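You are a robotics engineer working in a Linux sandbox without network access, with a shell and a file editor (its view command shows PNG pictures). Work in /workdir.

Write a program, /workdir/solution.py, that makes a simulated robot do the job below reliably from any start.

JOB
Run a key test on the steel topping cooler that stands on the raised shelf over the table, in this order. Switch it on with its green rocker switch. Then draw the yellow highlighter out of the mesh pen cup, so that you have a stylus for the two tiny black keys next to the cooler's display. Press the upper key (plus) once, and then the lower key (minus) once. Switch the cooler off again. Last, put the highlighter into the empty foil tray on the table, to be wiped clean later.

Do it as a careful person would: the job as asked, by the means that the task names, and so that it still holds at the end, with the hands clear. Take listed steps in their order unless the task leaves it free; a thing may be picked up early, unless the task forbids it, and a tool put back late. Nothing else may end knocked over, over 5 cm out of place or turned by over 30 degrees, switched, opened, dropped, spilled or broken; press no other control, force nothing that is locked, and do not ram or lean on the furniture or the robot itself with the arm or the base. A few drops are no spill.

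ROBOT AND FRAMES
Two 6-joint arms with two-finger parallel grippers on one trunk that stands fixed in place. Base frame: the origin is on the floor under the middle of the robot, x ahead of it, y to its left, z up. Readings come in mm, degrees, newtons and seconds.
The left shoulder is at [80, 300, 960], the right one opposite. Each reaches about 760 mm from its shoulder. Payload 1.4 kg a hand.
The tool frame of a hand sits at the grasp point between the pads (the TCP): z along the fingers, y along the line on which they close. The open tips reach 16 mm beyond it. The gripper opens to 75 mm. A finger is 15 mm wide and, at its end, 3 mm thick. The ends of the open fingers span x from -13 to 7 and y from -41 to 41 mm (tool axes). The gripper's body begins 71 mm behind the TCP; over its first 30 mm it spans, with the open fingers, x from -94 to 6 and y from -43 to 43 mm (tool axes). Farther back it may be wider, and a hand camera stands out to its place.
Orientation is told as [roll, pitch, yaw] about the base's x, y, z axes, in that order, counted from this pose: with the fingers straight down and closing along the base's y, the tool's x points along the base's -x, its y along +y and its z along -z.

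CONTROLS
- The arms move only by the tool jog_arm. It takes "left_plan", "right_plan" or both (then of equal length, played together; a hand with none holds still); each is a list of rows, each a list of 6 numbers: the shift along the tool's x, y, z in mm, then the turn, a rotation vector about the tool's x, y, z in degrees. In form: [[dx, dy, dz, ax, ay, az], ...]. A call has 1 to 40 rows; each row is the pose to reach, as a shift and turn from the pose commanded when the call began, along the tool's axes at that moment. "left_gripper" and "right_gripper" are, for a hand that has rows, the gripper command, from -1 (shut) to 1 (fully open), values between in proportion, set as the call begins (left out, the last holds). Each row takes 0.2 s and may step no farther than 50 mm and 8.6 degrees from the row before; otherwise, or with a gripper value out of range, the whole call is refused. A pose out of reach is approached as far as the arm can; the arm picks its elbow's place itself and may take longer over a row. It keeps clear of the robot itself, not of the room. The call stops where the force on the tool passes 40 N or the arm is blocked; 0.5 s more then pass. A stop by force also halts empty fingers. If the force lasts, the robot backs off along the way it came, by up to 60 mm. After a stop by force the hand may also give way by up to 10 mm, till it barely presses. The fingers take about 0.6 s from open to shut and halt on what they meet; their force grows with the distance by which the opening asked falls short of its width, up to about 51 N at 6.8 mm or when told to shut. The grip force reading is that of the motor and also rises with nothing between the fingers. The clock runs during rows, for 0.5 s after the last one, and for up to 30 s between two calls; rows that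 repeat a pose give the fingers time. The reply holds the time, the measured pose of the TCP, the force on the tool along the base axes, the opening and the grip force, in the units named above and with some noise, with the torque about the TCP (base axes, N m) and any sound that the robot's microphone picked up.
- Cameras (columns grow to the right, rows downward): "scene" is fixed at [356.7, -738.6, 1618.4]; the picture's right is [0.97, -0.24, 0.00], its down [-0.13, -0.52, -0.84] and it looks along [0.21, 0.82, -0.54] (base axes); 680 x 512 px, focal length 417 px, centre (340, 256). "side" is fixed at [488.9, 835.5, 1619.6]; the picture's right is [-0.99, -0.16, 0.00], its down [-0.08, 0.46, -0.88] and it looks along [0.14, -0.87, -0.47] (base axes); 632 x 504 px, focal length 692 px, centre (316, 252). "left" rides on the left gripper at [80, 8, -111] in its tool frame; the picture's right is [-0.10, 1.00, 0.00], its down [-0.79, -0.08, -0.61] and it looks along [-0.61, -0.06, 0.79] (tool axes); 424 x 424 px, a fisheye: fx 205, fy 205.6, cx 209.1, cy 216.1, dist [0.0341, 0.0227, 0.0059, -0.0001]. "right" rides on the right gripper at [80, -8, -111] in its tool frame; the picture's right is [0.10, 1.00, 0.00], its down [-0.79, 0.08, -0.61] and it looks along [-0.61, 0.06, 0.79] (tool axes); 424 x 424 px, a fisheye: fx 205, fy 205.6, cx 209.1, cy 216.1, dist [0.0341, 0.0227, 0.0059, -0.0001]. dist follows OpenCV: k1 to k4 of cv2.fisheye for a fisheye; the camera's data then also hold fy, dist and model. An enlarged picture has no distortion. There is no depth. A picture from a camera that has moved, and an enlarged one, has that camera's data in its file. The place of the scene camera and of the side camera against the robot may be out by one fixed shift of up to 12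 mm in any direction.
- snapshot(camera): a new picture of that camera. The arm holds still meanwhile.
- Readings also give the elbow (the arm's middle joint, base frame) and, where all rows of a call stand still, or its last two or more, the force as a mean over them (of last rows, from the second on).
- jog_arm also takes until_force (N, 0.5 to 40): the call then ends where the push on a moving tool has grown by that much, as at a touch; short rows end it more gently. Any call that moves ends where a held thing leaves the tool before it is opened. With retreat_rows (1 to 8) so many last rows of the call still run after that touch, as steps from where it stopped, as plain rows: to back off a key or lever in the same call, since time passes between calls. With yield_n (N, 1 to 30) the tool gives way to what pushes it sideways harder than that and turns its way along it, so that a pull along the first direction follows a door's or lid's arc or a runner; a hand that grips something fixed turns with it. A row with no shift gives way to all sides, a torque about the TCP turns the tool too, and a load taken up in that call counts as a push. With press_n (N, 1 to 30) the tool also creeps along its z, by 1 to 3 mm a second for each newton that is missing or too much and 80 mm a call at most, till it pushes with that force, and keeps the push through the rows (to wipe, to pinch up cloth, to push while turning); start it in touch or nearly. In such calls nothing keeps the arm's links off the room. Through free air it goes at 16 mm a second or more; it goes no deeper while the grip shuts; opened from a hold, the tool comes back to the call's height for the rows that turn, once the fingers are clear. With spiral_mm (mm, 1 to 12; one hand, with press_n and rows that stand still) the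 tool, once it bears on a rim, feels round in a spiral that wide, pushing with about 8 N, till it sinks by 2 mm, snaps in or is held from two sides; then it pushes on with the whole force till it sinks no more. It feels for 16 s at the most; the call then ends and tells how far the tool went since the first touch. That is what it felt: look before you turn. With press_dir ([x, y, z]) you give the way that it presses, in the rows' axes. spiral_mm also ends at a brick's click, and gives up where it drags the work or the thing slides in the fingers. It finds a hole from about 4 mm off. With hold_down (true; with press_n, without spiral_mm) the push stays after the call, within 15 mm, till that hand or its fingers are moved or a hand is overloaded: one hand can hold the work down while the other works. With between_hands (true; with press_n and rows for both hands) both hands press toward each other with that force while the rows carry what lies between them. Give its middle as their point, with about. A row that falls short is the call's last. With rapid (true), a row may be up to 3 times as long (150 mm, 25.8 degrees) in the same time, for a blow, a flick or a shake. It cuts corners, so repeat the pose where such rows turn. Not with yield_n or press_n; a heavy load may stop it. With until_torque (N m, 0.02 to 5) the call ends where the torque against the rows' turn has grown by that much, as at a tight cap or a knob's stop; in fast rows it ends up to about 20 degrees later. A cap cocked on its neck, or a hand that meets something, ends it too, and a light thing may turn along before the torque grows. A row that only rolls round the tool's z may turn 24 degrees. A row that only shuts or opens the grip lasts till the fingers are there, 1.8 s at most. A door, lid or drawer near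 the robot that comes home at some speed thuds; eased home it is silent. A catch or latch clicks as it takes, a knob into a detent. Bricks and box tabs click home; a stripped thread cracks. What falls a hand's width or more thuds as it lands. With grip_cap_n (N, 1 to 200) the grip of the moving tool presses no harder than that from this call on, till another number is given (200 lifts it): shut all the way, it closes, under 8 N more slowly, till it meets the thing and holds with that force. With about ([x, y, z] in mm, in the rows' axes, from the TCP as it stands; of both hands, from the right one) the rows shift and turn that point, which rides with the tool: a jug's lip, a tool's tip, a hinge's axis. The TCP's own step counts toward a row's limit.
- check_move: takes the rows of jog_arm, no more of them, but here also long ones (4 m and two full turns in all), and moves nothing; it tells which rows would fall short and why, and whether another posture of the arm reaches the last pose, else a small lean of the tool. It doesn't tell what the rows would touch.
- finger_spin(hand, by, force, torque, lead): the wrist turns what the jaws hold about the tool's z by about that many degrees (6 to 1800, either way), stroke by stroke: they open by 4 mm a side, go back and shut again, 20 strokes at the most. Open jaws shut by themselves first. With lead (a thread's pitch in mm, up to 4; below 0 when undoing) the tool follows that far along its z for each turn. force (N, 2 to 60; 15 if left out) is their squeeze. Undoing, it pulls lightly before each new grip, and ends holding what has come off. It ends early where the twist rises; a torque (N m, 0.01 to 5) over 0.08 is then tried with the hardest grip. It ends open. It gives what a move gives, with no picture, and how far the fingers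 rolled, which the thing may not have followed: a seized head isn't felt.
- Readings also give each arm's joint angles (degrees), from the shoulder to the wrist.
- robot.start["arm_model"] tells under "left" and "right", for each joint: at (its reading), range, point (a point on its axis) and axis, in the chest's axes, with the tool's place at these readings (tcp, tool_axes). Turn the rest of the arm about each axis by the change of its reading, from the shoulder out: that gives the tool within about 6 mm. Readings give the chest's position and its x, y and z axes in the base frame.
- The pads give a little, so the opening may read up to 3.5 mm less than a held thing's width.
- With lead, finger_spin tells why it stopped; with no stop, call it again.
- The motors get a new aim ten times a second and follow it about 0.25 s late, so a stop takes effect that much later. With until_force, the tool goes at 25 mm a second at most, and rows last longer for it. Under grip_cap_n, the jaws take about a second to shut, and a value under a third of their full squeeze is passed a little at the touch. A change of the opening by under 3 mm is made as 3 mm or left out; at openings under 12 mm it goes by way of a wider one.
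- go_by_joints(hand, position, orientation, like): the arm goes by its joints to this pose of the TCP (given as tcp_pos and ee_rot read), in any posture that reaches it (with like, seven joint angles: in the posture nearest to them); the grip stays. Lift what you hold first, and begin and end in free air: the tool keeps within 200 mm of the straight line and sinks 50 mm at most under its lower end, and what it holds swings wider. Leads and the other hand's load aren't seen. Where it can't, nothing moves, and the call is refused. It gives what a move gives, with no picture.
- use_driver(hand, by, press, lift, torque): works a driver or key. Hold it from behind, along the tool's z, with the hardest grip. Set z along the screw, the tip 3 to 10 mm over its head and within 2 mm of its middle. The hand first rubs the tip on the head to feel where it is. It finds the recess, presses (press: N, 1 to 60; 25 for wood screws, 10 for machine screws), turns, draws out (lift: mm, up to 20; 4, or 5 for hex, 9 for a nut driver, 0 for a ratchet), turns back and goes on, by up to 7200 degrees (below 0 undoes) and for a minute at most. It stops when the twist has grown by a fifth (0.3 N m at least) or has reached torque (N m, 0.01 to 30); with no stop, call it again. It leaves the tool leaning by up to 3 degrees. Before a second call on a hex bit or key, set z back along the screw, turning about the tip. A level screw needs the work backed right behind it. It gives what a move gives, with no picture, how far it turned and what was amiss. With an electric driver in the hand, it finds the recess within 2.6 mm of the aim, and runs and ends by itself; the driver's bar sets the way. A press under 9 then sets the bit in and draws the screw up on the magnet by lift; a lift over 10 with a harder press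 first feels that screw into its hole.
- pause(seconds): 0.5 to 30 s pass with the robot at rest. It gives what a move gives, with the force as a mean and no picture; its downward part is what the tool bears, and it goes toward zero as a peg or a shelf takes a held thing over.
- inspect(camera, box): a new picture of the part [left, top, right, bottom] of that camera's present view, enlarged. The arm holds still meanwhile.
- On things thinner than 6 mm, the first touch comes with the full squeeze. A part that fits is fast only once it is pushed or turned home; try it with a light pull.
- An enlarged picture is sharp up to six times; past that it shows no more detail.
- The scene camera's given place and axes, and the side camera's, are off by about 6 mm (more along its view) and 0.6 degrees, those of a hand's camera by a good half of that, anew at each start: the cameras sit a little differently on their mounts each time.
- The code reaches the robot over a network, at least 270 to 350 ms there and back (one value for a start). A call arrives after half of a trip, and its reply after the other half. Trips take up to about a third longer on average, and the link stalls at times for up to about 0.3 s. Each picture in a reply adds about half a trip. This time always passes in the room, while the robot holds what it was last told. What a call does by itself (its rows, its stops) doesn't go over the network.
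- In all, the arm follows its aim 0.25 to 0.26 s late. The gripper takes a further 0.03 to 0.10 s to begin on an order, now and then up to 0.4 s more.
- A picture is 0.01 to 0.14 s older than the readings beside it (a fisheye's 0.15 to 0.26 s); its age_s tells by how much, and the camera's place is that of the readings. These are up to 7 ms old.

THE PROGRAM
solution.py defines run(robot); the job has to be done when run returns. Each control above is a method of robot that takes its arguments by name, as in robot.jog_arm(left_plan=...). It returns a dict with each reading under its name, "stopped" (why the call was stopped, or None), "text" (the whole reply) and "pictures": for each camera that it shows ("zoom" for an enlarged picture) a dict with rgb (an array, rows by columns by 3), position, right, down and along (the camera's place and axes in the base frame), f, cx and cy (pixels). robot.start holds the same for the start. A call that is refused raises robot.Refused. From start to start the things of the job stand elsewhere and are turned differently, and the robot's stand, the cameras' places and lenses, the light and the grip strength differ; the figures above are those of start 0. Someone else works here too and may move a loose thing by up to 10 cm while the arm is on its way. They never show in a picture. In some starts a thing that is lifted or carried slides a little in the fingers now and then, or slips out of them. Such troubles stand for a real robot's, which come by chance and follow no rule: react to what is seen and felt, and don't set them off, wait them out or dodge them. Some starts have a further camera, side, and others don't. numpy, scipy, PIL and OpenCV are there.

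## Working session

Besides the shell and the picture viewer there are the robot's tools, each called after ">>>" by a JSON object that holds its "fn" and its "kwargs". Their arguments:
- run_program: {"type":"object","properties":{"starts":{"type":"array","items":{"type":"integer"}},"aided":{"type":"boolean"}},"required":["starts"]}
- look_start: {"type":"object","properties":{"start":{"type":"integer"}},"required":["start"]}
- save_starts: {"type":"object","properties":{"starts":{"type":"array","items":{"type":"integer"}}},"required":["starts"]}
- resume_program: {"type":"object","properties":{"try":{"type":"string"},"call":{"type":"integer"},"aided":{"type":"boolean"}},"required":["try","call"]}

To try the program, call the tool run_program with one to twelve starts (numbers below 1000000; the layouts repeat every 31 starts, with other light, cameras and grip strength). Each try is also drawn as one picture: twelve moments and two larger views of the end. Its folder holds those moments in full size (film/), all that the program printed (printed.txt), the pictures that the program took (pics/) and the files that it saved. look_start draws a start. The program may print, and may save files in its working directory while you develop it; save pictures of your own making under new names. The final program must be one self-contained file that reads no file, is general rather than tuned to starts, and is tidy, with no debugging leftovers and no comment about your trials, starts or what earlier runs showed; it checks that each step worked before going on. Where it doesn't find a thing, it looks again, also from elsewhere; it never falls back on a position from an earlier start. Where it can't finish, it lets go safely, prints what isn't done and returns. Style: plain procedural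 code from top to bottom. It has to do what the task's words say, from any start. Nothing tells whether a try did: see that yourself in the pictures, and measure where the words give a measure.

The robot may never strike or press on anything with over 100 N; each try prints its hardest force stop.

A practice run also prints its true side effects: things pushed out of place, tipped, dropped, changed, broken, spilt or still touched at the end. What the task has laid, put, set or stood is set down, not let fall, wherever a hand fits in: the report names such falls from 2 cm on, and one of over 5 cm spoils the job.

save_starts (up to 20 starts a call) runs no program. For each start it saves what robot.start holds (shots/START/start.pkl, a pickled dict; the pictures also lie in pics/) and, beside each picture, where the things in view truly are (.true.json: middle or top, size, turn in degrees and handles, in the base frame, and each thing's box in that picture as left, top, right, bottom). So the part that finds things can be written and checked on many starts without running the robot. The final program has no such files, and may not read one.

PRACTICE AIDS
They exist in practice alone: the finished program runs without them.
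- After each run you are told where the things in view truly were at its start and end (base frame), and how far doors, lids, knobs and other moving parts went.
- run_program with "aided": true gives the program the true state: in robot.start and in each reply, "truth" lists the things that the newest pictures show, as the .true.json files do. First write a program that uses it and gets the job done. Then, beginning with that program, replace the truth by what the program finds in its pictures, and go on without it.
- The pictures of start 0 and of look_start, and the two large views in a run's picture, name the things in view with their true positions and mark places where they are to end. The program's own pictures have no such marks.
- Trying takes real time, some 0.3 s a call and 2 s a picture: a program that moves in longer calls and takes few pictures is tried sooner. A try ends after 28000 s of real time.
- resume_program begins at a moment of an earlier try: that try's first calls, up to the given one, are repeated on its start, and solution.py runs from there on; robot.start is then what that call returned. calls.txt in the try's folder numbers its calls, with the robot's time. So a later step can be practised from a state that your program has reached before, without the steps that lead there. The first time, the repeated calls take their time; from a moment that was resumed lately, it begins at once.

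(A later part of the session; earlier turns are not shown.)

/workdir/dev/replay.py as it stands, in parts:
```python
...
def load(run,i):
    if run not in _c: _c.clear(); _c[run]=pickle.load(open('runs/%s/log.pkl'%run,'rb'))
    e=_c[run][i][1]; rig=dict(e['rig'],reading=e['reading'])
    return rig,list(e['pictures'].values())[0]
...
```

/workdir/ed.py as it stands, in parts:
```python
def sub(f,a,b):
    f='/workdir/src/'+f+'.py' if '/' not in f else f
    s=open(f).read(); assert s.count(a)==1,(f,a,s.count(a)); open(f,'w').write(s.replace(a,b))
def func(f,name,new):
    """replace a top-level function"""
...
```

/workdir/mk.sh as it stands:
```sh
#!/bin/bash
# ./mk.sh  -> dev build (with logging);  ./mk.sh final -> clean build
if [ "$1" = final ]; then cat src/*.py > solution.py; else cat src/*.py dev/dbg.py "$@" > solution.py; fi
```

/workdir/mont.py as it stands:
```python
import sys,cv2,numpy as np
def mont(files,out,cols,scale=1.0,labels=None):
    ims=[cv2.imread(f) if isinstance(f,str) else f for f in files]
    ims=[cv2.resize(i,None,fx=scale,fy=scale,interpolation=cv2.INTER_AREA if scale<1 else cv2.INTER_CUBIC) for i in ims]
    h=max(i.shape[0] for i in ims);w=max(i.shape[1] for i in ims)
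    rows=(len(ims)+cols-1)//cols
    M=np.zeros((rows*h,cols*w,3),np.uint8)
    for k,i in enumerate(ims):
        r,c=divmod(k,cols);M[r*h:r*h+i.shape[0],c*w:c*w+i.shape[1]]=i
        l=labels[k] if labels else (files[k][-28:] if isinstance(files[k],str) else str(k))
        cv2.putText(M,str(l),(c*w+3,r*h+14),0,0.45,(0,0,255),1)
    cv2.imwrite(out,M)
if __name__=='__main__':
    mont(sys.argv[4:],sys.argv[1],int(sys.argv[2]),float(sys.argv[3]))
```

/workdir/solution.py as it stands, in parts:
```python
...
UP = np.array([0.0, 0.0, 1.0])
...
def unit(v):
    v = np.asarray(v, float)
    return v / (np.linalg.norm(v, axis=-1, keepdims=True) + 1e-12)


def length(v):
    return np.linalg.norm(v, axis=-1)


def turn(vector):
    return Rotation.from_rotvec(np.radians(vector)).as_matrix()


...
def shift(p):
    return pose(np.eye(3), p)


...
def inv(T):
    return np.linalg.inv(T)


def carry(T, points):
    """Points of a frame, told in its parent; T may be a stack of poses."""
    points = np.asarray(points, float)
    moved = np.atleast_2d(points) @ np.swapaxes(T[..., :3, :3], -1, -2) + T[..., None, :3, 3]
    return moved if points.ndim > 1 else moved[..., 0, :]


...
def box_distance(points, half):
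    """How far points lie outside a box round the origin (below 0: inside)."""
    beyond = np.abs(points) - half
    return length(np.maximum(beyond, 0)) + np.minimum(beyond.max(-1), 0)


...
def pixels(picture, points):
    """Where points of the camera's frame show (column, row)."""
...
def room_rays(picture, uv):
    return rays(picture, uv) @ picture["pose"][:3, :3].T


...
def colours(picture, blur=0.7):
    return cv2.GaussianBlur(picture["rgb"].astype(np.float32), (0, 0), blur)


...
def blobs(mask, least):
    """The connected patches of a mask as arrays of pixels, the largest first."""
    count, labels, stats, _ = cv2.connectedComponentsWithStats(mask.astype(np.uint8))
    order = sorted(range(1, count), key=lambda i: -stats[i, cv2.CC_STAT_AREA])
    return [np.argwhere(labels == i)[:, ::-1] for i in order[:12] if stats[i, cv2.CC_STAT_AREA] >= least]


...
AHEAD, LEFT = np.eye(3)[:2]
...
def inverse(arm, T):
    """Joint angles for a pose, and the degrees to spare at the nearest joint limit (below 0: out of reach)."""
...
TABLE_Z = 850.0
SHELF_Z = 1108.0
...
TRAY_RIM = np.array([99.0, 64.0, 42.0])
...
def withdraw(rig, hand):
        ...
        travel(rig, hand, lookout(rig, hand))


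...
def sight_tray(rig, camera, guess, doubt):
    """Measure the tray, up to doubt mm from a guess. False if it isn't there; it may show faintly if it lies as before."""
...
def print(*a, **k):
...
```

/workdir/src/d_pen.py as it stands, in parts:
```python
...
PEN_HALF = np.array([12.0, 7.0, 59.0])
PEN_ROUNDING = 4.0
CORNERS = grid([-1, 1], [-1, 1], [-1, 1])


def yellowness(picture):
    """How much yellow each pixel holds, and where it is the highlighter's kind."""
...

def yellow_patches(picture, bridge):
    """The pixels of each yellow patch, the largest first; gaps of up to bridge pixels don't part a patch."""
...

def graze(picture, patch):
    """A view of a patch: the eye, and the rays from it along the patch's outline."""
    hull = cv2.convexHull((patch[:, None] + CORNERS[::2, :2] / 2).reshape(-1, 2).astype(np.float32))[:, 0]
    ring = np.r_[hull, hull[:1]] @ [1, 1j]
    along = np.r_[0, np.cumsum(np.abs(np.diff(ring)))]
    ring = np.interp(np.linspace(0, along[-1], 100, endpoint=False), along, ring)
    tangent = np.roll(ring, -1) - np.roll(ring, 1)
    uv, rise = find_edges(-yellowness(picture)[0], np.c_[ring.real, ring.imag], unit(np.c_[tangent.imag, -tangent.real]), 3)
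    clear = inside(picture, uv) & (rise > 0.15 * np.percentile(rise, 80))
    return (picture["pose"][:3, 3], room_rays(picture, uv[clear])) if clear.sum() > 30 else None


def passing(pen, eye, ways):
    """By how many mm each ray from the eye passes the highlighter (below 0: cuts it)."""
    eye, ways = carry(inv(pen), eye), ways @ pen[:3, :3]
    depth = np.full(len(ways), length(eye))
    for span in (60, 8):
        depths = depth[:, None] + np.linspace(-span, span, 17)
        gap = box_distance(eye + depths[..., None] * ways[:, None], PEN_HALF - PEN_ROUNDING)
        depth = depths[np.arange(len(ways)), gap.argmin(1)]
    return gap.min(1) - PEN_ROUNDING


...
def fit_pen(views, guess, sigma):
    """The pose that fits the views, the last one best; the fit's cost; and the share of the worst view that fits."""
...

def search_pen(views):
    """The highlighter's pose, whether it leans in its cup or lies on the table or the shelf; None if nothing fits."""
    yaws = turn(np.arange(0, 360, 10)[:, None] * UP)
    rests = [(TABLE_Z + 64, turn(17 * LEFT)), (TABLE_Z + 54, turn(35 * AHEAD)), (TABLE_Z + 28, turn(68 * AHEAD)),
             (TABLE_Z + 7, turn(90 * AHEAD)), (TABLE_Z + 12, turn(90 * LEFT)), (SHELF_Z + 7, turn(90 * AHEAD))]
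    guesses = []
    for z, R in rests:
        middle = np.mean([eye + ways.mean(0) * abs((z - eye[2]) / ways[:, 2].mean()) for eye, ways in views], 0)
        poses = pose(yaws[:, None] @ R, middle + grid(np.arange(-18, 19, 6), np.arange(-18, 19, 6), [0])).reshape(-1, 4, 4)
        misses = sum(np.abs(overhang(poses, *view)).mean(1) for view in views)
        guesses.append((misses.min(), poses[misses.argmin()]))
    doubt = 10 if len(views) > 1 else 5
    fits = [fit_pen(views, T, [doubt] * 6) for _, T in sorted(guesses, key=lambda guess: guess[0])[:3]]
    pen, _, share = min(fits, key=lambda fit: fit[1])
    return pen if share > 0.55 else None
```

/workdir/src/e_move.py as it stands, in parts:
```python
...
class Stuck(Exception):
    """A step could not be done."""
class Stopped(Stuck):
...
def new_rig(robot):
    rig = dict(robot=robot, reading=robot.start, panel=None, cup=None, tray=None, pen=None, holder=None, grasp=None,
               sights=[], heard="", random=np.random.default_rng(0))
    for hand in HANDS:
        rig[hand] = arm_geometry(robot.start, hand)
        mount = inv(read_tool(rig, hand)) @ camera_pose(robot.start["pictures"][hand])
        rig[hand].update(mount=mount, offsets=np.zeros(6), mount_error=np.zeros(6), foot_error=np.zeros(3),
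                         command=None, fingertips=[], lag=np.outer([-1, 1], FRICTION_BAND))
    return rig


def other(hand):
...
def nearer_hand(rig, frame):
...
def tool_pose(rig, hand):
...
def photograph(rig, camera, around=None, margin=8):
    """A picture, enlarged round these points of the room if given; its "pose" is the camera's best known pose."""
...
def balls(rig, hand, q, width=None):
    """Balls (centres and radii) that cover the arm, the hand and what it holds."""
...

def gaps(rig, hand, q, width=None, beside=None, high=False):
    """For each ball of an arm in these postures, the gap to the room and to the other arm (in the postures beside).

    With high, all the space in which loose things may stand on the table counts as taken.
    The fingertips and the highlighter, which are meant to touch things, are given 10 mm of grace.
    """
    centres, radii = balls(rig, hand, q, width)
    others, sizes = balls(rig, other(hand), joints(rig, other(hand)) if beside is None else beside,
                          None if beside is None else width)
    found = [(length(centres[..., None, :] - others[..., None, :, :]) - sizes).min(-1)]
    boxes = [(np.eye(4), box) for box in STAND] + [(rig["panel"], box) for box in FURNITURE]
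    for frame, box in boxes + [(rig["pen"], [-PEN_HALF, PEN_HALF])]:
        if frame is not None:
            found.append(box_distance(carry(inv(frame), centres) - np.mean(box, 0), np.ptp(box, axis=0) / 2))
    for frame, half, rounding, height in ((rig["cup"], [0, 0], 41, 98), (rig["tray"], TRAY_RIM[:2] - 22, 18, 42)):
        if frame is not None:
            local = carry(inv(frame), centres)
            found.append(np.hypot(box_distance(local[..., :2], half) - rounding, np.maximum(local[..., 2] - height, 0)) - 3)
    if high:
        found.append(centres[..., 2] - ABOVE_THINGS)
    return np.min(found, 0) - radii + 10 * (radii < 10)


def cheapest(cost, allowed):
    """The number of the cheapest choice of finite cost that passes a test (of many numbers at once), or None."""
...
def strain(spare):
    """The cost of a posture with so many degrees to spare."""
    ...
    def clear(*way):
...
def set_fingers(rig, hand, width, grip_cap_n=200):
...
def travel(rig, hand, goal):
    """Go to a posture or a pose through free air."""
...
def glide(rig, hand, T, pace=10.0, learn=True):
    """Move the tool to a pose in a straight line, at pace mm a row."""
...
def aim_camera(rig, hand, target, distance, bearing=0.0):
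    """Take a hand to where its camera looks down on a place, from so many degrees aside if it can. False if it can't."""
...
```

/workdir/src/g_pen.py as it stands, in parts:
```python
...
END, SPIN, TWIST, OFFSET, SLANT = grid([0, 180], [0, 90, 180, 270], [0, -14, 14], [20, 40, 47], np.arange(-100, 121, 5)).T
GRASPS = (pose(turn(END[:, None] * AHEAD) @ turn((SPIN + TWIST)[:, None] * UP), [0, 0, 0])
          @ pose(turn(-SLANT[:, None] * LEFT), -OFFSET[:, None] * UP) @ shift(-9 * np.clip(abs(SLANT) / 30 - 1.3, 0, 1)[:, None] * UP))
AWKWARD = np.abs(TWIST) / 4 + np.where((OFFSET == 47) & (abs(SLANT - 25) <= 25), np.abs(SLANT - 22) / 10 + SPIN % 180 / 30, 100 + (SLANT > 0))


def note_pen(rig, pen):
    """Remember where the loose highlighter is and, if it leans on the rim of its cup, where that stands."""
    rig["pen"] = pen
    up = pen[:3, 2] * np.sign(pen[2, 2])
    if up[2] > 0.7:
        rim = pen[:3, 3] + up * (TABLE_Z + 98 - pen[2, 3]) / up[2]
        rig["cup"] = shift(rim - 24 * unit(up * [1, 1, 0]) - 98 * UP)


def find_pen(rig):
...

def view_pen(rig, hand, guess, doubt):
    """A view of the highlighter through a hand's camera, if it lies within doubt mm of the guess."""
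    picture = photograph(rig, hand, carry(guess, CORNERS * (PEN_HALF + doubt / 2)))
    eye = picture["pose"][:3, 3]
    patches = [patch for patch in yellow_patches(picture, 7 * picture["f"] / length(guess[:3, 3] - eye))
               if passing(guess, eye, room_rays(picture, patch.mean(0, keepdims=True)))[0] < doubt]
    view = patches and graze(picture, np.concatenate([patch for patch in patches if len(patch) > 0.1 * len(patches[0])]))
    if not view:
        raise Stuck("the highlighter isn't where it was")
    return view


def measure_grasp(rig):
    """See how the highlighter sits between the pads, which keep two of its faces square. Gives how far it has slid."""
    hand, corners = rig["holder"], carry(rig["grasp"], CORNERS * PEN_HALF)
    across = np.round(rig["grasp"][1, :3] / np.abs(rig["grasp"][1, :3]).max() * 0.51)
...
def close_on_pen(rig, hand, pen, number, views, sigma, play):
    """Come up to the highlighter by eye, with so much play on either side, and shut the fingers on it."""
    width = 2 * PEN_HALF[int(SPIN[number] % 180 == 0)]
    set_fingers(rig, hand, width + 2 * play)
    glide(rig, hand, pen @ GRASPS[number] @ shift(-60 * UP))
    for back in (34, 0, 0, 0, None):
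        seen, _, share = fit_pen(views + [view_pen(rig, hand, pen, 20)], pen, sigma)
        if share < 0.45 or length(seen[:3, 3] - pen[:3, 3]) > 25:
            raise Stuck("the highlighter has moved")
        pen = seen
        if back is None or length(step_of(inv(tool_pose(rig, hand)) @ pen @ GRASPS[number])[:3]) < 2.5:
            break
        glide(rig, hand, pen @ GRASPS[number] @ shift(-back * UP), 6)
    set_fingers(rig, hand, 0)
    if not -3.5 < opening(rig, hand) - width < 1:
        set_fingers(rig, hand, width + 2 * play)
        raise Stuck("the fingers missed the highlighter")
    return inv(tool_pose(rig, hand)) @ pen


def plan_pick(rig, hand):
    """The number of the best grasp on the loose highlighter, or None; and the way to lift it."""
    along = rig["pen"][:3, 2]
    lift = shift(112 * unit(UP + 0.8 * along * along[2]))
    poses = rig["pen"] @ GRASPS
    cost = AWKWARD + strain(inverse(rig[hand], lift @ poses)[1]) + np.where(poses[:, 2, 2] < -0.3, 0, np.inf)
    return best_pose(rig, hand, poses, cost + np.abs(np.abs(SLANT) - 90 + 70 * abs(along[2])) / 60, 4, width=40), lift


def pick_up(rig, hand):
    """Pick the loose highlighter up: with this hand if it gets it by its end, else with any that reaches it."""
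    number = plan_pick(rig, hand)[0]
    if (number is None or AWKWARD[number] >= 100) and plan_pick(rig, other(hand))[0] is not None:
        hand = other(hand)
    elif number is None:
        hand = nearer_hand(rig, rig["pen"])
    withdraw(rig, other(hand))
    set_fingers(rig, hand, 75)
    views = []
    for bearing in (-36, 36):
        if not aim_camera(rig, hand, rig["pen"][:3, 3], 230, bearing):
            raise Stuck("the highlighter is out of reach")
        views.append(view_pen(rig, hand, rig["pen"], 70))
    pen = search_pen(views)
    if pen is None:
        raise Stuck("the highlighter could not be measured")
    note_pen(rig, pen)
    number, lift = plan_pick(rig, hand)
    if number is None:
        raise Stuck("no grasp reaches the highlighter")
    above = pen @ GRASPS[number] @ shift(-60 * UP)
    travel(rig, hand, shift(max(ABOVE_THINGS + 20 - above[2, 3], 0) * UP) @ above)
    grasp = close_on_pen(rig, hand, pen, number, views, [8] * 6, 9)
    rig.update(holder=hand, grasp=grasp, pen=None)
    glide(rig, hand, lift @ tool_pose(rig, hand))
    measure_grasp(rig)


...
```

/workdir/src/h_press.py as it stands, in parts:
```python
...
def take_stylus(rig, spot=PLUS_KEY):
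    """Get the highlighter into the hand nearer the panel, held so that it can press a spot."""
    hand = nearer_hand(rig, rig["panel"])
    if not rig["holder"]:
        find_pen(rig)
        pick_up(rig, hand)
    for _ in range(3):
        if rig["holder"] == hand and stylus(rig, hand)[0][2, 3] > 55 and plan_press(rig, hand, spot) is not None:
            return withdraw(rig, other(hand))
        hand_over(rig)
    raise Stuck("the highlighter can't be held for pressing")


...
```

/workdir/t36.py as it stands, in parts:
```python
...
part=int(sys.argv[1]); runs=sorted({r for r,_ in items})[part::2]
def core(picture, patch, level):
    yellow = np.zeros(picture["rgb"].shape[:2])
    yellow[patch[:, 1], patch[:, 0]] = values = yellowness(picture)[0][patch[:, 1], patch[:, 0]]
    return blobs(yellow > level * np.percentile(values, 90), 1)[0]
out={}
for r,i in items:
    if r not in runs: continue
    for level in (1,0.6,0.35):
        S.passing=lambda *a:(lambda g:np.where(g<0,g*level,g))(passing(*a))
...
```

```bash
cd /workdir && cat ed.py && python3 - <<'E'
from ed import *
sub('src/d_pen.py','''def graze(picture, patch):''','''def core(picture, patch, level):
    """The largest unbroken part of a patch with this share of its full yellow, which reflections fall short of."""
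    yellow = np.zeros(picture["rgb"].shape[:2])
    yellow[patch[:, 1], patch[:, 0]] = values = yellowness(picture)[0][patch[:, 1], patch[:, 0]]
    return blobs(yellow > level * np.percentile(values, 90), 1)[0]


def graze(picture, patch):''')
func('src/d_pen.py','passing','''def passing(pen, eye, ways):
    """By how many mm each ray from the eye passes the highlighter. Cutting it counts half, as a face may look pale."""
    eye, ways = carry(inv(pen), eye), ways @ pen[:3, :3]
    depth = np.full(len(ways), length(eye))
    for span in (60, 8):
        depths = depth[:, None] + np.linspace(-span, span, 17)
        gap = box_distance(eye + depths[..., None] * ways[:, None], PEN_HALF - PEN_ROUNDING) - PEN_ROUNDING
        depth = depths[np.arange(len(ways)), gap.argmin(1)]
    return np.maximum(gap, gap / 2).min(1)
''')
sub('src/d_pen.py','''def search_pen(views):''','''def upright(pen):
    return abs(pen[2, 2]) > 0.7


def freedom(pen, doubt):
    """The doubt about the loose highlighter's pose: lying on a face, it can turn only about the upright."""
    rise = np.abs(pen[2, :3])
    return doubt * np.r_[1, 1, 1, np.where((rise[:2].max() > 0.995) & (rise < 0.5), 0.05, 1)]


def search_pen(views):''')
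sub('src/d_pen.py','''             (TABLE_Z + 7, turn(90 * AHEAD)), (TABLE_Z + 12, turn(90 * LEFT)), (SHELF_Z + 7, turn(90 * AHEAD))]
''','''             (TABLE_Z + 12, turn(90 * LEFT))] + [(z + 7, turn(90 * AHEAD)) for z in (TABLE_Z, TABLE_Z + 42, SHELF_Z)]
''')
sub('src/d_pen.py','fit_pen(views, T, [doubt] * 6)','fit_pen(views, T, freedom(T, doubt))')
sub('src/d_pen.py','whether it leans in its cup or lies on the table or the shelf','whether it leans in its cup or lies on the table, the tray or the shelf')

sub('src/e_move.py','''def gaps(rig, hand, q''','''def vessel_gaps(rig, points):
    """How far points are from the walls of the cup and the tray."""
    found = np.full(points.shape[:-1], np.inf)
    for frame, half, rounding, height in ((rig["cup"], [0, 0], 41, CUP_HEIGHT), (rig["tray"], TRAY_RIM[:2] - 22, 18, TRAY_RIM[2])):
        if frame is not None:
            local = carry(inv(frame), points)
            aside, above = box_distance(local[..., :2], half) - rounding, np.maximum(local[..., 2] - height, 0)
            found = np.minimum(found, np.hypot(aside, above) - 3)
    return found


def gaps(rig, hand, q''')
sub('src/e_move.py','''    for frame, half, rounding, height in ((rig["cup"], [0, 0], 41, 98), (rig["tray"], TRAY_RIM[:2] - 22, 18, 42)):
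        if frame is not None:
            local = carry(inv(frame), centres)
            found.append(np.hypot(box_distance(local[..., :2], half) - rounding, np.maximum(local[..., 2] - height, 0)) - 3)
''','')
sub('src/e_move.py','''others[..., None, :, :]) - sizes).min(-1)]''','''others[..., None, :, :]) - sizes).min(-1), vessel_gaps(rig, centres)]''')
sub('src/d_pen.py','PEN_ROUNDING = 4.0\n','PEN_ROUNDING = 4.0\nCUP_HEIGHT = 98.0\n')

func('src/g_pen.py','note_pen','''def note_pen(rig, pen):
    """Remember where the loose highlighter is and, till it is first taken, the cup on whose rim it leans."""
    rig["pen"] = shift(max(TABLE_Z - carry(pen, CORNERS * PEN_HALF)[:, 2].min(), 0) * UP) @ pen
    if rig["grasp"] is None and upright(pen):
        up = pen[:3, 2] / pen[2, 2]
        rim = pen[:3, 3] + up * (TABLE_Z + CUP_HEIGHT - pen[2, 3])
        rig["cup"] = shift(rim - 24 * unit(up - UP) - CUP_HEIGHT * UP)
''')
func('src/g_pen.py','view_pen','''def view_pen(rig, hand, guess, doubt):
    """A view of the highlighter through a hand's camera, if it lies within doubt mm of the guess."""
    picture = photograph(rig, hand, carry(guess, CORNERS * (PEN_HALF + doubt / 2)))
    eye = picture["pose"][:3, 3]
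    patches = [patch for patch in yellow_patches(picture, 7 * picture["f"] / length(guess[:3, 3] - eye))
               if passing(guess, eye, room_rays(picture, patch.mean(0, keepdims=True)))[0] < doubt]
    if not patches:
        raise Stuck("the highlighter isn't where it was")
    patch = np.concatenate([patch for patch in patches if len(patch) > 0.1 * len(patches[0])])
    behind_mesh = upright(guess) and not rig["holder"] and length((guess - rig["cup"])[:2, 3]) < 70
    view = graze(picture, patch if behind_mesh else core(picture, patch, 0 if rig["holder"] else 0.55))
    if not view:
        raise Stuck("the highlighter doesn't show plainly")
    return view
''')
sub('src/g_pen.py','''        glide(rig, hand, pen @ GRASPS[number] @ shift(-back * UP), 6)
''','''        aim = pen @ GRASPS[number] @ shift(-back * UP)
        glide(rig, hand, aim, 6, learn=back > 0 or upright(pen) or rig["holder"] is not None)
        if carry(inv(aim), tool_pose(rig, hand)[:3, 3])[2] < -10:
            raise Stuck("something is in the fingers' way")
''')
func('src/g_pen.py','plan_pick','''def plan_pick(rig, hand):
    """The number of the best grasp on the loose highlighter, or None; and the way to lift it."""
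    arm, pen = rig[hand], rig["pen"]
    along, poses = pen[:3, 2], pen @ GRASPS
    cost = AWKWARD + np.where(poses[:, 2, 2] < -0.3, 0, np.inf) + np.abs(np.abs(SLANT) - 90 + 70 * abs(along[2])) / 60
    cost += rig["random"].uniform(0, rig["setbacks"] / 2, len(cost))
    if upright(pen):
        room, lifts = rig, [112 * unit(UP + 0.8 * along * along[2])]
    else:
        room, lifts = dict(rig, tray=None), [135 * UP - out * rig["panel"][:3, 0] for out in (0, 60, 120)]
        centres, radii = balls(rig, hand, inverse(arm, poses)[0], 40)
        cost += np.interp((vessel_gaps(rig, centres) - radii).min(-1), [-15, 15, 50], [30, 5, 0], left=np.inf)
    for lift in lifts:
        q, spare = zip(*(inverse(arm, shift(share * lift) @ poses) for share in (0, 0.5, 1)))
        best = cheapest(cost + strain(spare[0]) + strain(spare[2]),
                        lambda part: np.all([gaps(room, hand, stage[part], 40).min(-1) > 4 for stage in q], 0))
        if best is not None:
            break
    return best, shift(lift)
''')
func('src/g_pen.py','pick_up','''def pick_up(rig, hand):
    """Pick the loose highlighter up: with this hand if it can get at it, else with the one nearer to it."""
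    if rig["setbacks"] % 3 == 2 or plan_pick(rig, hand)[0] is None:
        hand = nearer_hand(rig, rig["pen"])
    withdraw(rig, other(hand))
    set_fingers(rig, hand, 75)
    views = []
    for bearing in (-36, 36):
        if not aim_camera(rig, hand, rig["pen"][:3, 3], 230, bearing):
            raise Stuck("the highlighter is out of reach")
        views.append(view_pen(rig, hand, rig["pen"], 70))
    pen = search_pen(views)
    if pen is None:
        raise Stuck("the highlighter could not be measured")
    note_pen(rig, pen)
    if not upright(pen):
        sight_tray(rig, hand, rig["tray"], 40)
    number, lift = plan_pick(rig, hand)
    if number is None:
        raise Stuck("no grasp reaches the highlighter")
    travel(rig, hand, lift @ pen @ GRASPS[number])
    grasp = close_on_pen(rig, hand, pen, number, views, freedom(pen, 8), 9)
    rig.update(holder=hand, grasp=grasp, pen=None)
    glide(rig, hand, lift @ tool_pose(rig, hand))
    measure_grasp(rig)
''')
sub('src/h_press.py','''        find_pen(rig)
        pick_up(rig, hand)
''','''        find_pen(rig)
        number = plan_pick(rig, hand)[0]
        pick_up(rig, hand if number is not None and BY_THE_END[number] else other(hand))
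''')
sub('src/g_pen.py','''AWKWARD = np.abs(TWIST) / 4 + np.where((OFFSET == 47) & (abs(SLANT - 25) <= 25), np.abs''','''BY_THE_END = (OFFSET == 47) & (abs(SLANT - 25) <= 25)
AWKWARD = np.abs(TWIST) / 4 + np.where(BY_THE_END, np.abs''')
sub('src/g_pen.py','shift(-9 * np.clip(abs(SLANT) / 30 - 1.3, 0, 1)','shift(-9 * np.clip(abs(SLANT) / 30 - 1.3, 0, 1.2)')
sub('src/e_move.py','sights=[], heard=""','sights=[], setbacks=0, heard=""')
E
./mk.sh; cat > t37.py <<'E'
from dev.replay import *
import solution as S
def views(run,idx,guess=None):
    out=[]
    for i in idx:
        rig,p=load(run,i); S.photograph=lambda *a,**k:p
        hand=list(log(run)[i][1]['pictures'])[0]
        out.append(view_pen(rig,hand,rig['pen'] if guess is None else guess,70))
    return out
for run,two,close in (('014_start70',(96,97),()),('014_start70',(120,121),range(122,127)),('014_start70',(149,150),range(151,156)),('012_start63',(133,134),range(135,140)),('014_start70',(44,45),range(46,50)),('012_start35',(30,31),range(32,35))):
    v=views(run,two); TRACE.clear(); pen=search_pen(v); print(run,two); print('\n'.join(TRACE))
    for i in close:
        if log(run)[i][1]['rig']['holder']: break
        w=views(run,[i],pen); TRACE.clear(); pen=fit_pen(v+w,pen,freedom(pen,8))[0]; print(i,TRACE[0],pen[2,:3]*100)
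E
python3 t37.py; grep -A1 -E "pic (4[5-9]) " runs/014_start70/trace.txt | grep fit
```

```text
def sub(f,a,b):
    f='/workdir/src/'+f+'.py' if '/' not in f else f
    s=open(f).read(); assert s.count(a)==1,(f,a,s.count(a)); open(f,'w').write(s.replace(a,b))
def func(f,name,new):
    """replace a top-level function"""
    import re
    f='/workdir/src/'+f+'.py'; s=open(f).read()
    a=s.index('def '+name+'('); m=re.search(r'\n\n\n(?=\S)',s[a:]); b=a+m.start()+1 if m else len(s)
    new=new.strip('\n')+'\n'
    s=s[:a]+new+s[b:] if new.strip() else (s[:a]+s[b+2:] if m else s[:a-2])
    open(f,'w').write(s)
014_start70 (96, 97)
    fit_pen 2 [  2.1   1.3  -1.6   3.2  -0.4 -20.3] 67.9 0.46 [ 500.  -234.6  858.3] tilt 93
    fit_pen 2 [ 4.8  2.5 -1.7 -0.6  2.  14.4] 65.9 0.41 [ 500.8 -235.2  857.2] tilt 92
    fit_pen 2 [ 10.2 -19.6  -2.6  19.5   4.6  20.6] 73.5 0.42 [ 499.2 -234.2  858.9] tilt 86
##### 014_start70 (96, 97)
014_start70 (120, 121)
    fit_pen 2 [ -2.3  -5.2   2.5   0.1   3.  -11.8] 23.4 0.84 [ 503.5 -234.7  851.8] tilt 90
    fit_pen 2 [ 7.1 -3.9  1.5 -2.7  1.4 28.7] 28.9 0.77 [ 501.5 -236.6  854.9] tilt 91
    fit_pen 2 [  9.8 -23.3 -12.7  22.8  10.5  14.2] 31.4 0.83 [ 503.6 -234.6  851.6] tilt 90
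##### 014_start70 (120, 121)
    fit_pen 2 [-2.  -3.  -1.4 -2.6  0.7 -0.8] 43.7 0.75 [554.6 -76.  913.2] tilt 18
    fit_pen 3 [-1.7 -2.8 -0.9 -0.5 -0.3 10.4] 49.5 0.75 [557.  -73.6 913. ] tilt 18
    fit_pen 3 [-0.  -0.9  0.7 -0.1 -0.   1.1] 50.1 0.72 [556.8 -72.7 913.7] tilt 18
    fit_pen 3 [-0.5  0.4 -0.6 -0.  -0.  -1.4] 60.2 0.75 [557.4 -73.1 913.2] tilt 17
    fit_pen 1 [-2.   0.2 -1.7 -0.   0.2 -0.1] 2.8 0.98 [ 544.6  -73.2 1022.9] tilt 18Traceback (most recent call last):
  File "<stdin>", line 10, in <module>
  File "/workdir/ed.py", line 7, in func
    f='/workdir/src/'+f+'.py'; s=open(f).read()
                                 ~~~~^^^
FileNotFoundError: [Errno 2] No such file or directory: '/workdir/src/src/d_pen.py.py'
Traceback (most recent call last):
  File "/workdir/t37.py", line 14, in <module>
    w=views(run,[i],pen); TRACE.clear(); pen=fit_pen(v+w,pen,freedom(pen,8))[0]; print(i,TRACE[0],pen[2,:3]*100)
                                                             ^^^^^^^
NameError: name 'freedom' is not defined
```

```bash
cd /workdir && sed -i "s|    f='/workdir/src/'+f+'.py'; s=open|    f='/workdir/src/'+f+'.py' if '/' not in f else f; s=open|" ed.py && cat > e1.py <<'E'
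from ed import *
func('d_pen','passing','''def passing(pen, eye, ways):
    """By how many mm each ray from the eye passes the highlighter. Cutting it counts half, as a face may look pale."""
    eye, ways = carry(inv(pen), eye), ways @ pen[:3, :3]
    depth = np.full(len(ways), length(eye))
    for span in (60, 8):
        depths = depth[:, None] + np.linspace(-span, span, 17)
        gap = box_distance(eye + depths[..., None] * ways[:, None], PEN_HALF - PEN_ROUNDING) - PEN_ROUNDING
        depth = depths[np.arange(len(ways)), gap.argmin(1)]
    return np.maximum(gap, gap / 2).min(1)
''')
sub('d_pen','''def search_pen(views):''','''def upright(pen):
    return abs(pen[2, 2]) > 0.7


def freedom(pen, doubt):
    """The doubt about the loose highlighter's pose: lying on a face, it can turn only about the upright."""
    rise = np.abs(pen[2, :3])
    return doubt * np.r_[1, 1, 1, np.where((rise[:2].max() > 0.995) & (rise < 0.5), 0.05, 1)]


def search_pen(views):''')
sub('d_pen','''             (TABLE_Z + 7, turn(90 * AHEAD)), (TABLE_Z + 12, turn(90 * LEFT)), (SHELF_Z + 7, turn(90 * AHEAD))]
''','''             (TABLE_Z + 12, turn(90 * LEFT))] + [(z + 7, turn(90 * AHEAD)) for z in (TABLE_Z, TABLE_Z + 42, SHELF_Z)]
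''')
sub('d_pen','fit_pen(views, T, [doubt] * 6)','fit_pen(views, T, freedom(T, doubt))')
sub('d_pen','whether it leans in its cup or lies on the table or the shelf','whether it leans in its cup or lies on the table, the tray or the shelf')

sub('e_move','''def gaps(rig, hand, q''','''def vessel_gaps(rig, points):
    """How far points are from the walls of the cup and the tray."""
    found = np.full(points.shape[:-1], np.inf)
    for frame, half, rounding, height in ((rig["cup"], [0, 0], 41, CUP_HEIGHT), (rig["tray"], TRAY_RIM[:2] - 22, 18, TRAY_RIM[2])):
        if frame is not None:
            local = carry(inv(frame), points)
            aside, above = box_distance(local[..., :2], half) - rounding, np.maximum(local[..., 2] - height, 0)
            found = np.minimum(found, np.hypot(aside, above) - 3)
    return found


def gaps(rig, hand, q''')
sub('e_move','''    for frame, half, rounding, height in ((rig["cup"], [0, 0], 41, 98), (rig["tray"], TRAY_RIM[:2] - 22, 18, 42)):
        if frame is not None:
            local = carry(inv(frame), centres)
            found.append(np.hypot(box_distance(local[..., :2], half) - rounding, np.maximum(local[..., 2] - height, 0)) - 3)
''','')
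sub('e_move','''others[..., None, :, :]) - sizes).min(-1)]''','''others[..., None, :, :]) - sizes).min(-1), vessel_gaps(rig, centres)]''')
sub('d_pen','PEN_ROUNDING = 4.0\n','PEN_ROUNDING = 4.0\nCUP_HEIGHT = 98.0\n')

func('g_pen','note_pen','''def note_pen(rig, pen):
    """Remember where the loose highlighter is and, till it is first taken, the cup on whose rim it leans."""
    rig["pen"] = shift(max(TABLE_Z - carry(pen, CORNERS * PEN_HALF)[:, 2].min(), 0) * UP) @ pen
    if rig["grasp"] is None and upright(pen):
        up = pen[:3, 2] / pen[2, 2]
        rim = pen[:3, 3] + up * (TABLE_Z + CUP_HEIGHT - pen[2, 3])
        rig["cup"] = shift(rim - 24 * unit(up - UP) - CUP_HEIGHT * UP)
''')
func('g_pen','view_pen','''def view_pen(rig, hand, guess, doubt):
    """A view of the highlighter through a hand's camera, if it lies within doubt mm of the guess."""
    picture = photograph(rig, hand, carry(guess, CORNERS * (PEN_HALF + doubt / 2)))
    eye = picture["pose"][:3, 3]
    patches = [patch for patch in yellow_patches(picture, 7 * picture["f"] / length(guess[:3, 3] - eye))
               if passing(guess, eye, room_rays(picture, patch.mean(0, keepdims=True)))[0] < doubt]
    if not patches:
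        raise Stuck("the highlighter isn't where it was")
    patch = np.concatenate([patch for patch in patches if len(patch) > 0.1 * len(patches[0])])
    behind_mesh = upright(guess) and not rig["holder"]
    view = graze(picture, patch if behind_mesh else core(picture, patch, 0 if rig["holder"] else 0.55))
    if not view:
        raise Stuck("the highlighter doesn't show plainly")
    return view
''')
sub('g_pen','''        glide(rig, hand, pen @ GRASPS[number] @ shift(-back * UP), 6)
''','''        aim = pen @ GRASPS[number] @ shift(-back * UP)
        glide(rig, hand, aim, 6)
        if carry(inv(aim), tool_pose(rig, hand)[:3, 3])[2] < -10:
            raise Stuck("something is in the fingers' way")
''')
func('g_pen','plan_pick','''def plan_pick(rig, hand):
    """The number of the best grasp on the loose highlighter, or None; and the way to lift it."""
    arm, pen = rig[hand], rig["pen"]
    along, poses = pen[:3, 2], pen @ GRASPS
    cost = AWKWARD + np.where(poses[:, 2, 2] < -0.3, 0, np.inf) + np.abs(np.abs(SLANT) - 90 + 70 * abs(along[2])) / 60
    cost += rig["random"].uniform(0, rig["setbacks"] / 2, len(cost))
    if upright(pen):
        room, lifts = rig, [112 * unit(UP + 0.8 * along * along[2])]
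    else:
        room, lifts = dict(rig, tray=None), [135 * UP - out * rig["panel"][:3, 0] for out in (0, 60, 120)]
        centres, radii = balls(rig, hand, inverse(arm, poses)[0], 40)
        cost += np.interp((vessel_gaps(rig, centres) - radii).min(-1), [-15, 15, 50], [30, 5, 0], left=np.inf)
    for lift in lifts:
        q, spare = zip(*(inverse(arm, shift(share * lift) @ poses) for share in (0, 0.5, 1)))
        best = cheapest(cost + strain(spare[0]) + strain(spare[2]),
                        lambda part: np.all([gaps(room, hand, stage[part], 40).min(-1) > 4 for stage in q], 0))
        if best is not None:
            break
    return best, shift(lift)
''')
func('g_pen','pick_up','''def pick_up(rig, hand):
    """Pick the loose highlighter up: with this hand if it can get at it, else with the one nearer to it."""
    if rig["setbacks"] % 3 == 2 or plan_pick(rig, hand)[0] is None:
        hand = nearer_hand(rig, rig["pen"])
    withdraw(rig, other(hand))
    set_fingers(rig, hand, 75)
    views = []
    for bearing in (-36, 36):
        if not aim_camera(rig, hand, rig["pen"][:3, 3], 230, bearing):
            raise Stuck("the highlighter is out of reach")
        views.append(view_pen(rig, hand, rig["pen"], 70))
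    pen = search_pen(views)
    if pen is None:
        raise Stuck("the highlighter could not be measured")
    note_pen(rig, pen)
    if not upright(pen):
        sight_tray(rig, hand, rig["tray"], 40)
    number, lift = plan_pick(rig, hand)
    if number is None:
        raise Stuck("no grasp reaches the highlighter")
    travel(rig, hand, lift @ pen @ GRASPS[number])
    grasp = close_on_pen(rig, hand, pen, number, views, freedom(pen, 8), 9)
    rig.update(holder=hand, grasp=grasp, pen=None)
    glide(rig, hand, lift @ tool_pose(rig, hand))
    measure_grasp(rig)
''')
sub('h_press','''        find_pen(rig)
        pick_up(rig, hand)
''','''        find_pen(rig)
        number = plan_pick(rig, hand)[0]
        pick_up(rig, hand if number is not None and BY_THE_END[number] else other(hand))
''')
sub('g_pen','''AWKWARD = np.abs(TWIST) / 4 + np.where((OFFSET == 47) & (abs(SLANT - 25) <= 25), np.abs''','''BY_THE_END = (OFFSET == 47) & (abs(SLANT - 25) <= 25)
AWKWARD = np.abs(TWIST) / 4 + np.where(BY_THE_END, np.abs''')
sub('g_pen','shift(-9 * np.clip(abs(SLANT) / 30 - 1.3, 0, 1)','shift(-9 * np.clip(abs(SLANT) / 30 - 1.3, 0, 1.2)')
sub('e_move','sights=[], heard=""','sights=[], setbacks=0, heard=""')
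E
python3 e1.py && ./mk.sh && python3 t37.py | grep -v '####'
```

```text
014_start70 (96, 97)
    fit_pen 2 [-6.4  0.5  0.7 -0.1  3.3  0.4] 18.1 0.97 [ 505.6 -238.4  857.5] tilt 90
    fit_pen 2 [ 5.2 -1.1  0.8 -1.7  0.5 -0.2] 44.9 0.59 [ 502.5 -236.2  856.8] tilt 90
    fit_pen 2 [ 19.9 -15.6 -11.3  19.3  24.9  -6.1] 15.0 0.96 [ 503.  -237.4  859.3] tilt 90
014_start70 (120, 121)
    fit_pen 2 [ 0.7 -5.1  2.3  0.   3.1  0.1] 10.5 1.00 [ 503.8 -234.4  851.9] tilt 90
    fit_pen 2 [-20.    6.6  -6.7  -4.5  -0.1   0.5] 65.9 0.51 [ 491.4 -239.4  882. ] tilt 90
    fit_pen 2 [ 11.2 -21.1 -13.9  19.9  15.   -9.6] 14.6 1.00 [ 503.2 -234.8  853.2] tilt 89
122     fit_pen 3 [ 3.3  0.4 -1.  -0.  -0.   0. ] 15.4 1.00 [ 500.4 -233.7  852.3] tilt 90 [  0.2 100.    0. ]
123     fit_pen 3 [ 1.4  0.1  1.2 -0.1  0.1  0.1] 21.3 1.00 [ 499.7 -232.   852.4] tilt 90 [  0.5 100.    0.1]
124     fit_pen 3 [ 0.2 -0.2  0.3 -0.1  0.   0.1] 29.1 1.00 [ 499.6 -231.6  852.2] tilt 90 [  0.7 100.    0.3]
125     fit_pen 3 [ 0.9  0.1  0.2 -0.1  0.1  0.1] 37.9 0.93 [ 498.9 -231.   852.3] tilt 90 [  0.9 100.    0.4]
126     fit_pen 3 [ 0.3  0.4 -0.1 -0.  -0.   0.1] 43.2 0.59 [ 498.6 -231.   852.7] tilt 90 [  1.  100.    0.4]
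014_start70 (149, 150)
    fit_pen 2 [-0.  -4.9 -3.1 -0.1 -1.7 -0.1] 9.6 1.00 [ 503.1 -225.5  852.1] tilt 90
    fit_pen 2 [-17.   -5.1   5.8  -0.2   0.3  -0.5] 76.4 0.34 [ 491.3 -231.   879. ] tilt 90
    fit_pen 2 [  7.2 -21.6 -11.3  20.1  10.1 -11. ] 12.2 1.00 [ 502.4 -226.2  853.7] tilt 89
151     fit_pen 3 [-2.2  0.7 -0.5 -0.1 -0.  -0.1] 15.2 1.00 [ 501.5 -224.   852.9] tilt 90 [ -0.4 100.    0.2]
152     fit_pen 3 [-1.4  2.3  0.2 -0.2 -0.1 -0. ] 33.6 0.68 [ 500.2 -223.4  855.2] tilt 90 [ -0.4 100.    0.6]
153     fit_pen 3 [-0.5  0.3 -1.4 -0.1  0.1 -0.1] 33.2 0.86 [ 500.5 -221.9  855.5] tilt 90 [ -0.5 100.    0.9]
154     fit_pen 3 [ 0.2 -1.1  0.1 -0.   0.  -0.1] 26.4 1.00 [ 500.6 -222.   854.4] tilt 89 [ -0.7 100.    0.9]
155     fit_pen 3 [ 0.  -0.1  0.7 -0.1 -0.1 -0.1] 31.9 0.83 [ 500.2 -222.7  854.3] tilt 89 [ -0.8 100.    1.1]
012_start63 (133, 134)
    fit_pen 2 [ 1.9  2.3  4.5  1.4  0.  -0.5] 44.1 0.69 [ 229.6 -591.6  860.1] tilt 90
    fit_pen 2 [  0.6  -6.5  -3.3  10.9   6.8 -37.8] 64.8 0.54 [ 228.3 -588.1  870.7] tilt 80
    fit_pen 2 [0.2 7.2 4.6 0.2 3.  0.1] 94.3 0.41 [ 231.3 -595.9  864.2] tilt 90
135     fit_pen 3 [ 1.1  0.8  0.3  0.   0.1 -0.5] 73.4 0.55 [ 229.7 -590.8  859. ] tilt 90 [-100.    -1.8   -0.1]
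136     fit_pen 3 [-0.1 -0.4  0.3 -0.1 -0.  -0.5] 73.8 0.56 [ 230.2 -591.2  859.2] tilt 90 [-100.    -2.7   -0.1]
137     fit_pen 3 [-3.5 -3.6  0.2  0.  -0.  -0.4] 89.5 0.45 [ 230.9 -594.7  862.8] tilt 90 [-99.9  -3.4  -0.1]
138     fit_pen 3 [-2.7  0.3  1.8 -0.1 -0.1 -0.4] 93.9 0.47 [ 232.6 -594.   865.4] tilt 90 [-99.9  -4.1   0.1]
139     fit_pen 3 [ 0.8 -0.9 -1.   0.1 -0.1 -0.4] 89.3 0.47 [ 231.8 -595.1  864.7] tilt 90 [-99.9  -4.8   0.2]
014_start70 (44, 45)
    fit_pen 2 [-0.6 -3.  -0.2 -2.7  0.5 -2.9] 24.1 0.93 [552.9 -75.7 914. ] tilt 18
    fit_pen 2 [ -0.6   7.5   6.7 -15.   11.   74.8] 54.6 0.94 [553.6 -75.7 913.8] tilt 18
    fit_pen 2 [  2.5 -10.6  -8.8  -0.2  -0.9   0.1] 203.2 0.09 [526.8 -27.3 946.8] tilt 90
46     fit_pen 3 [ 0.6 -2.1  0.5  0.2  0.1 -8. ] 47.7 0.83 [552.6 -73.6 914.4] tilt 18 [-29.   -9.8  95.2]
47     fit_pen 3 [-1.4 -0.8 -0.5 -0.2  0.  11.3] 38.4 0.89 [554.3 -73.4 914.5] tilt 18 [-30.4  -4.3  95.2]
48     fit_pen 3 [-0.6 -0.6 -1.6 -0.6 -0.4 10.2] 34.8 0.98 [555.5 -72.9 913.2] tilt 18 [-30.1   0.2  95.4]
012_start35 (30, 31)
    fit_pen 2 [ 0.1 -0.7 -1.7 -0.4  0.9  4.1] 19.2 0.90 [437.3 412.4 912.4] tilt 18
    fit_pen 2 [ -4.   -0.4  11.8 -17.4  -6.4 -54. ] 57.8 0.77 [435.9 412.6 913.4] tilt 17
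    fit_pen 2 [-6.4 28.  38.1  1.4  9.1 19.7] 149.9 0.12 [445.5 423.7 918.3] tilt 68
32     fit_pen 3 [-0.9  0.1  0.1 -0.   0.1 -1.5] 23.4 0.94 [438.  412.9 912.7] tilt 18 [-31.    0.7  95.1]
33     fit_pen 3 [-0.4 -1.5 -0.6 -0.   0.  -0.9] 26.6 0.94 [437.4 414.3 912.3] tilt 18 [-31.    0.1  95.1]
34     fit_pen 3 [-0.3  0.1  0.1 -0.  -0.   0.1] 29.0 0.93 [437.7 414.5 912.5] tilt 18 [-31.    0.2  95.1]
```

```bash
cd /workdir && cat > pv.py <<'E'
# pv.py cols RUN:i,j ... : view_pen outlines (red) and rig['pen'] / grasp model (blue)
from dev.replay import *
import solution as S
from mont import mont
ims=[];lab=[]
for a in sys.argv[2:]:
  run,ks=a.split(':')
  for i in map(int,ks.split(',')):
    rig,p=load(run,i); S.photograph=lambda *a,**k:p; hand=list(log(run)[i][1]['pictures'])[0]
    g=rig['pen'] if not rig['holder'] else tool_pose(rig,rig['holder'])@rig['grasp']
    im=cv2.resize(p['rgb'][:,:,::-1],None,fx=2,fy=2,interpolation=cv2.INTER_CUBIC)
    try:
        v=view_pen(rig,hand,g,70)
        for u in pixels(p,v[1]@p['pose'][:3,:3]): cv2.circle(im,tuple(np.round((u*2+.5)*8).astype(int)),16,(0,0,255),-1,cv2.LINE_AA,3)
    except Stuck as e: print(i,e)
    for u in pixels(p,carry(inv(p['pose'])@g,CORNERS*PEN_HALF)): cv2.circle(im,tuple(np.round((u*2+.5)*8).astype(int)),24,(255,0,0),-1,cv2.LINE_AA,3)
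    ims.append(cv2.resize(im,(440,440),interpolation=cv2.INTER_AREA)); lab.append(f'{run} {i} {hand}')
mont(ims,'v/a.png',int(sys.argv[1]),1,lab)
E
python3 pv.py 3 012_start63:133,134,137
```

```text
(no output)
```

View /workdir/v/a.png

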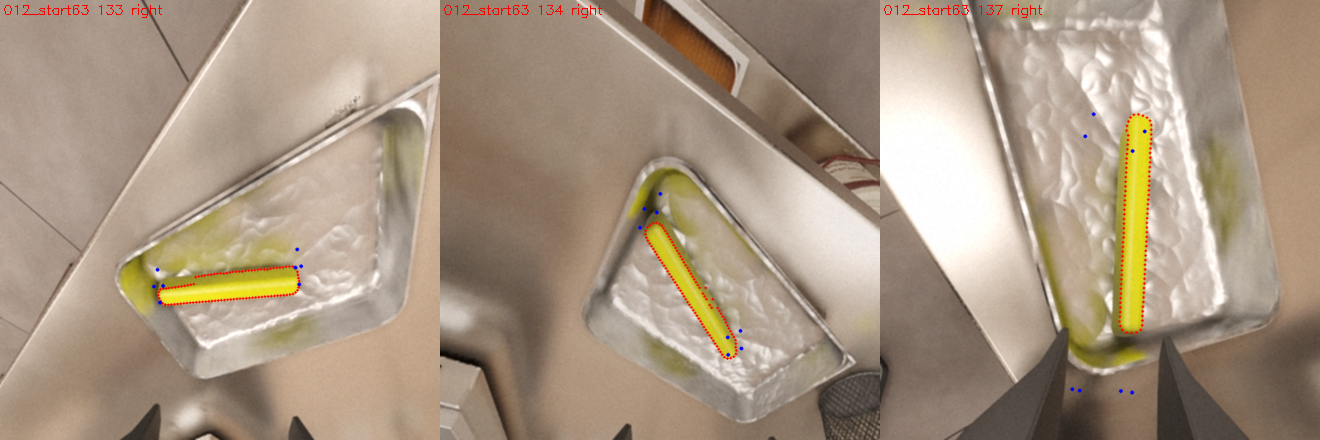

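```bash
cd /workdir && cat > t38.py <<'E'
from dev.replay import *
import solution as S
def views(run,idx,guess=None):
    out=[]
    for i in idx:
        rig,p=load(run,i); S.photograph=lambda *a,**k:p
        hand=list(log(run)[i][1]['pictures'])[0]
        out.append(view_pen(rig,hand,rig['pen'] if guess is None else guess,70))
    return out
sets=[[('014_start70',(96,97),()),('014_start70',(120,121),range(122,124)),('014_start70',(149,150),range(151,156))],[('012_start63',(125,126),()),('012_start63',(133,134),range(135,140)),('012_start63',(167,168),range(169,173))]][int(sys.argv[1])]
for pw,lv in ((0,.55),(0,.45),(0,.37),(.5,.55),(.5,.45),(1,.6),(1,.5)):
    def core(picture, patch, level):
        yellow = np.zeros(picture["rgb"].shape[:2])
        yellow[patch[:, 1], patch[:, 0]] = values = (yellowness(picture)[0]/(colours(picture)[...,1]+20)**pw)[patch[:, 1], patch[:, 0]]
        return blobs(yellow > lv * np.percentile(values, 90), 1)[0]
    S.core=core; o=[]
    for run,two,close in sets:
        v=views(run,two); TRACE.clear(); pen=search_pen(v)
        if pen is None: o.append('None'); continue
        o.append('| %.0f'%min(float(t.split(']')[1].split()[0]) for t in TRACE))
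        for i in close:
            w=views(run,[i],pen); pen,c,sh=fit_pen(v+w,pen,freedom(pen,8)); o.append('%.0f/%.2f'%(c,sh))
    print(pw,lv,*o)
E
python3 t38.py 0 > /tmp/a.txt & python3 t38.py 1 > /tmp/b.txt; wait; cat /tmp/a.txt /tmp/b.txt
```

```text
0 0.55 | 15 | 10 15/1.00 21/1.00 | 10 15/1.00 34/0.68 33/0.86 26/1.00 32/0.83
0 0.45 | 12 | 10 15/1.00 21/1.00 | 10 15/1.00 32/0.75 32/0.86 26/1.00 31/0.84
0 0.37 | 12 | 10 15/1.00 21/1.00 | 10 15/1.00 30/0.78 31/0.90 26/1.00 30/0.86
0.5 0.55 | 12 | 10 15/1.00 21/1.00 | 10 15/1.00 30/0.77 32/0.87 26/1.00 31/0.84
0.5 0.45 | 12 | 10 15/1.00 21/1.00 | 10 32/0.79 29/0.78 49/0.66 47/0.75 35/0.91
1 0.6 | 14 | 10 15/1.00 21/1.00 | 10 31/0.79 31/0.73 33/0.90 26/1.00 30/0.85
1 0.5 | 14 | 16 20/0.94 26/0.94 | 15 37/0.78 35/0.74 53/0.64 52/0.71 52/0.68
0 0.55 | 40 | 44 73/0.55 74/0.56 90/0.45 94/0.47 89/0.47 | 48 57/0.61 54/0.61 73/0.61 87/0.52
0 0.45 | 22 | 26 46/0.69 41/0.77 55/0.71 58/0.72 57/0.67 | 32 40/0.71 38/0.71 57/0.71 73/0.64
0 0.37 | 15 | 16 29/0.80 24/0.86 42/0.77 44/0.77 39/0.78 | 20 29/0.90 26/0.90 45/0.84 62/0.84
0.5 0.55 | 26 | 28 56/0.56 56/0.57 58/0.72 59/0.72 64/0.59 | 34 43/0.69 40/0.69 59/0.69 74/0.61
0.5 0.45 | 60 | 52 65/0.70 61/0.70 76/0.70 78/0.70 77/0.70 | 18 27/0.92 24/0.92 44/0.84 59/0.83
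1 0.6 | 50 | 44 73/0.56 59/0.74 73/0.74 71/0.74 73/0.74 None
1 0.5 | 65 | 63 53/0.75 52/0.75 64/0.73 62/0.72 72/0.70 | 54 63/0.68 60/0.69 78/0.69 88/0.69
```

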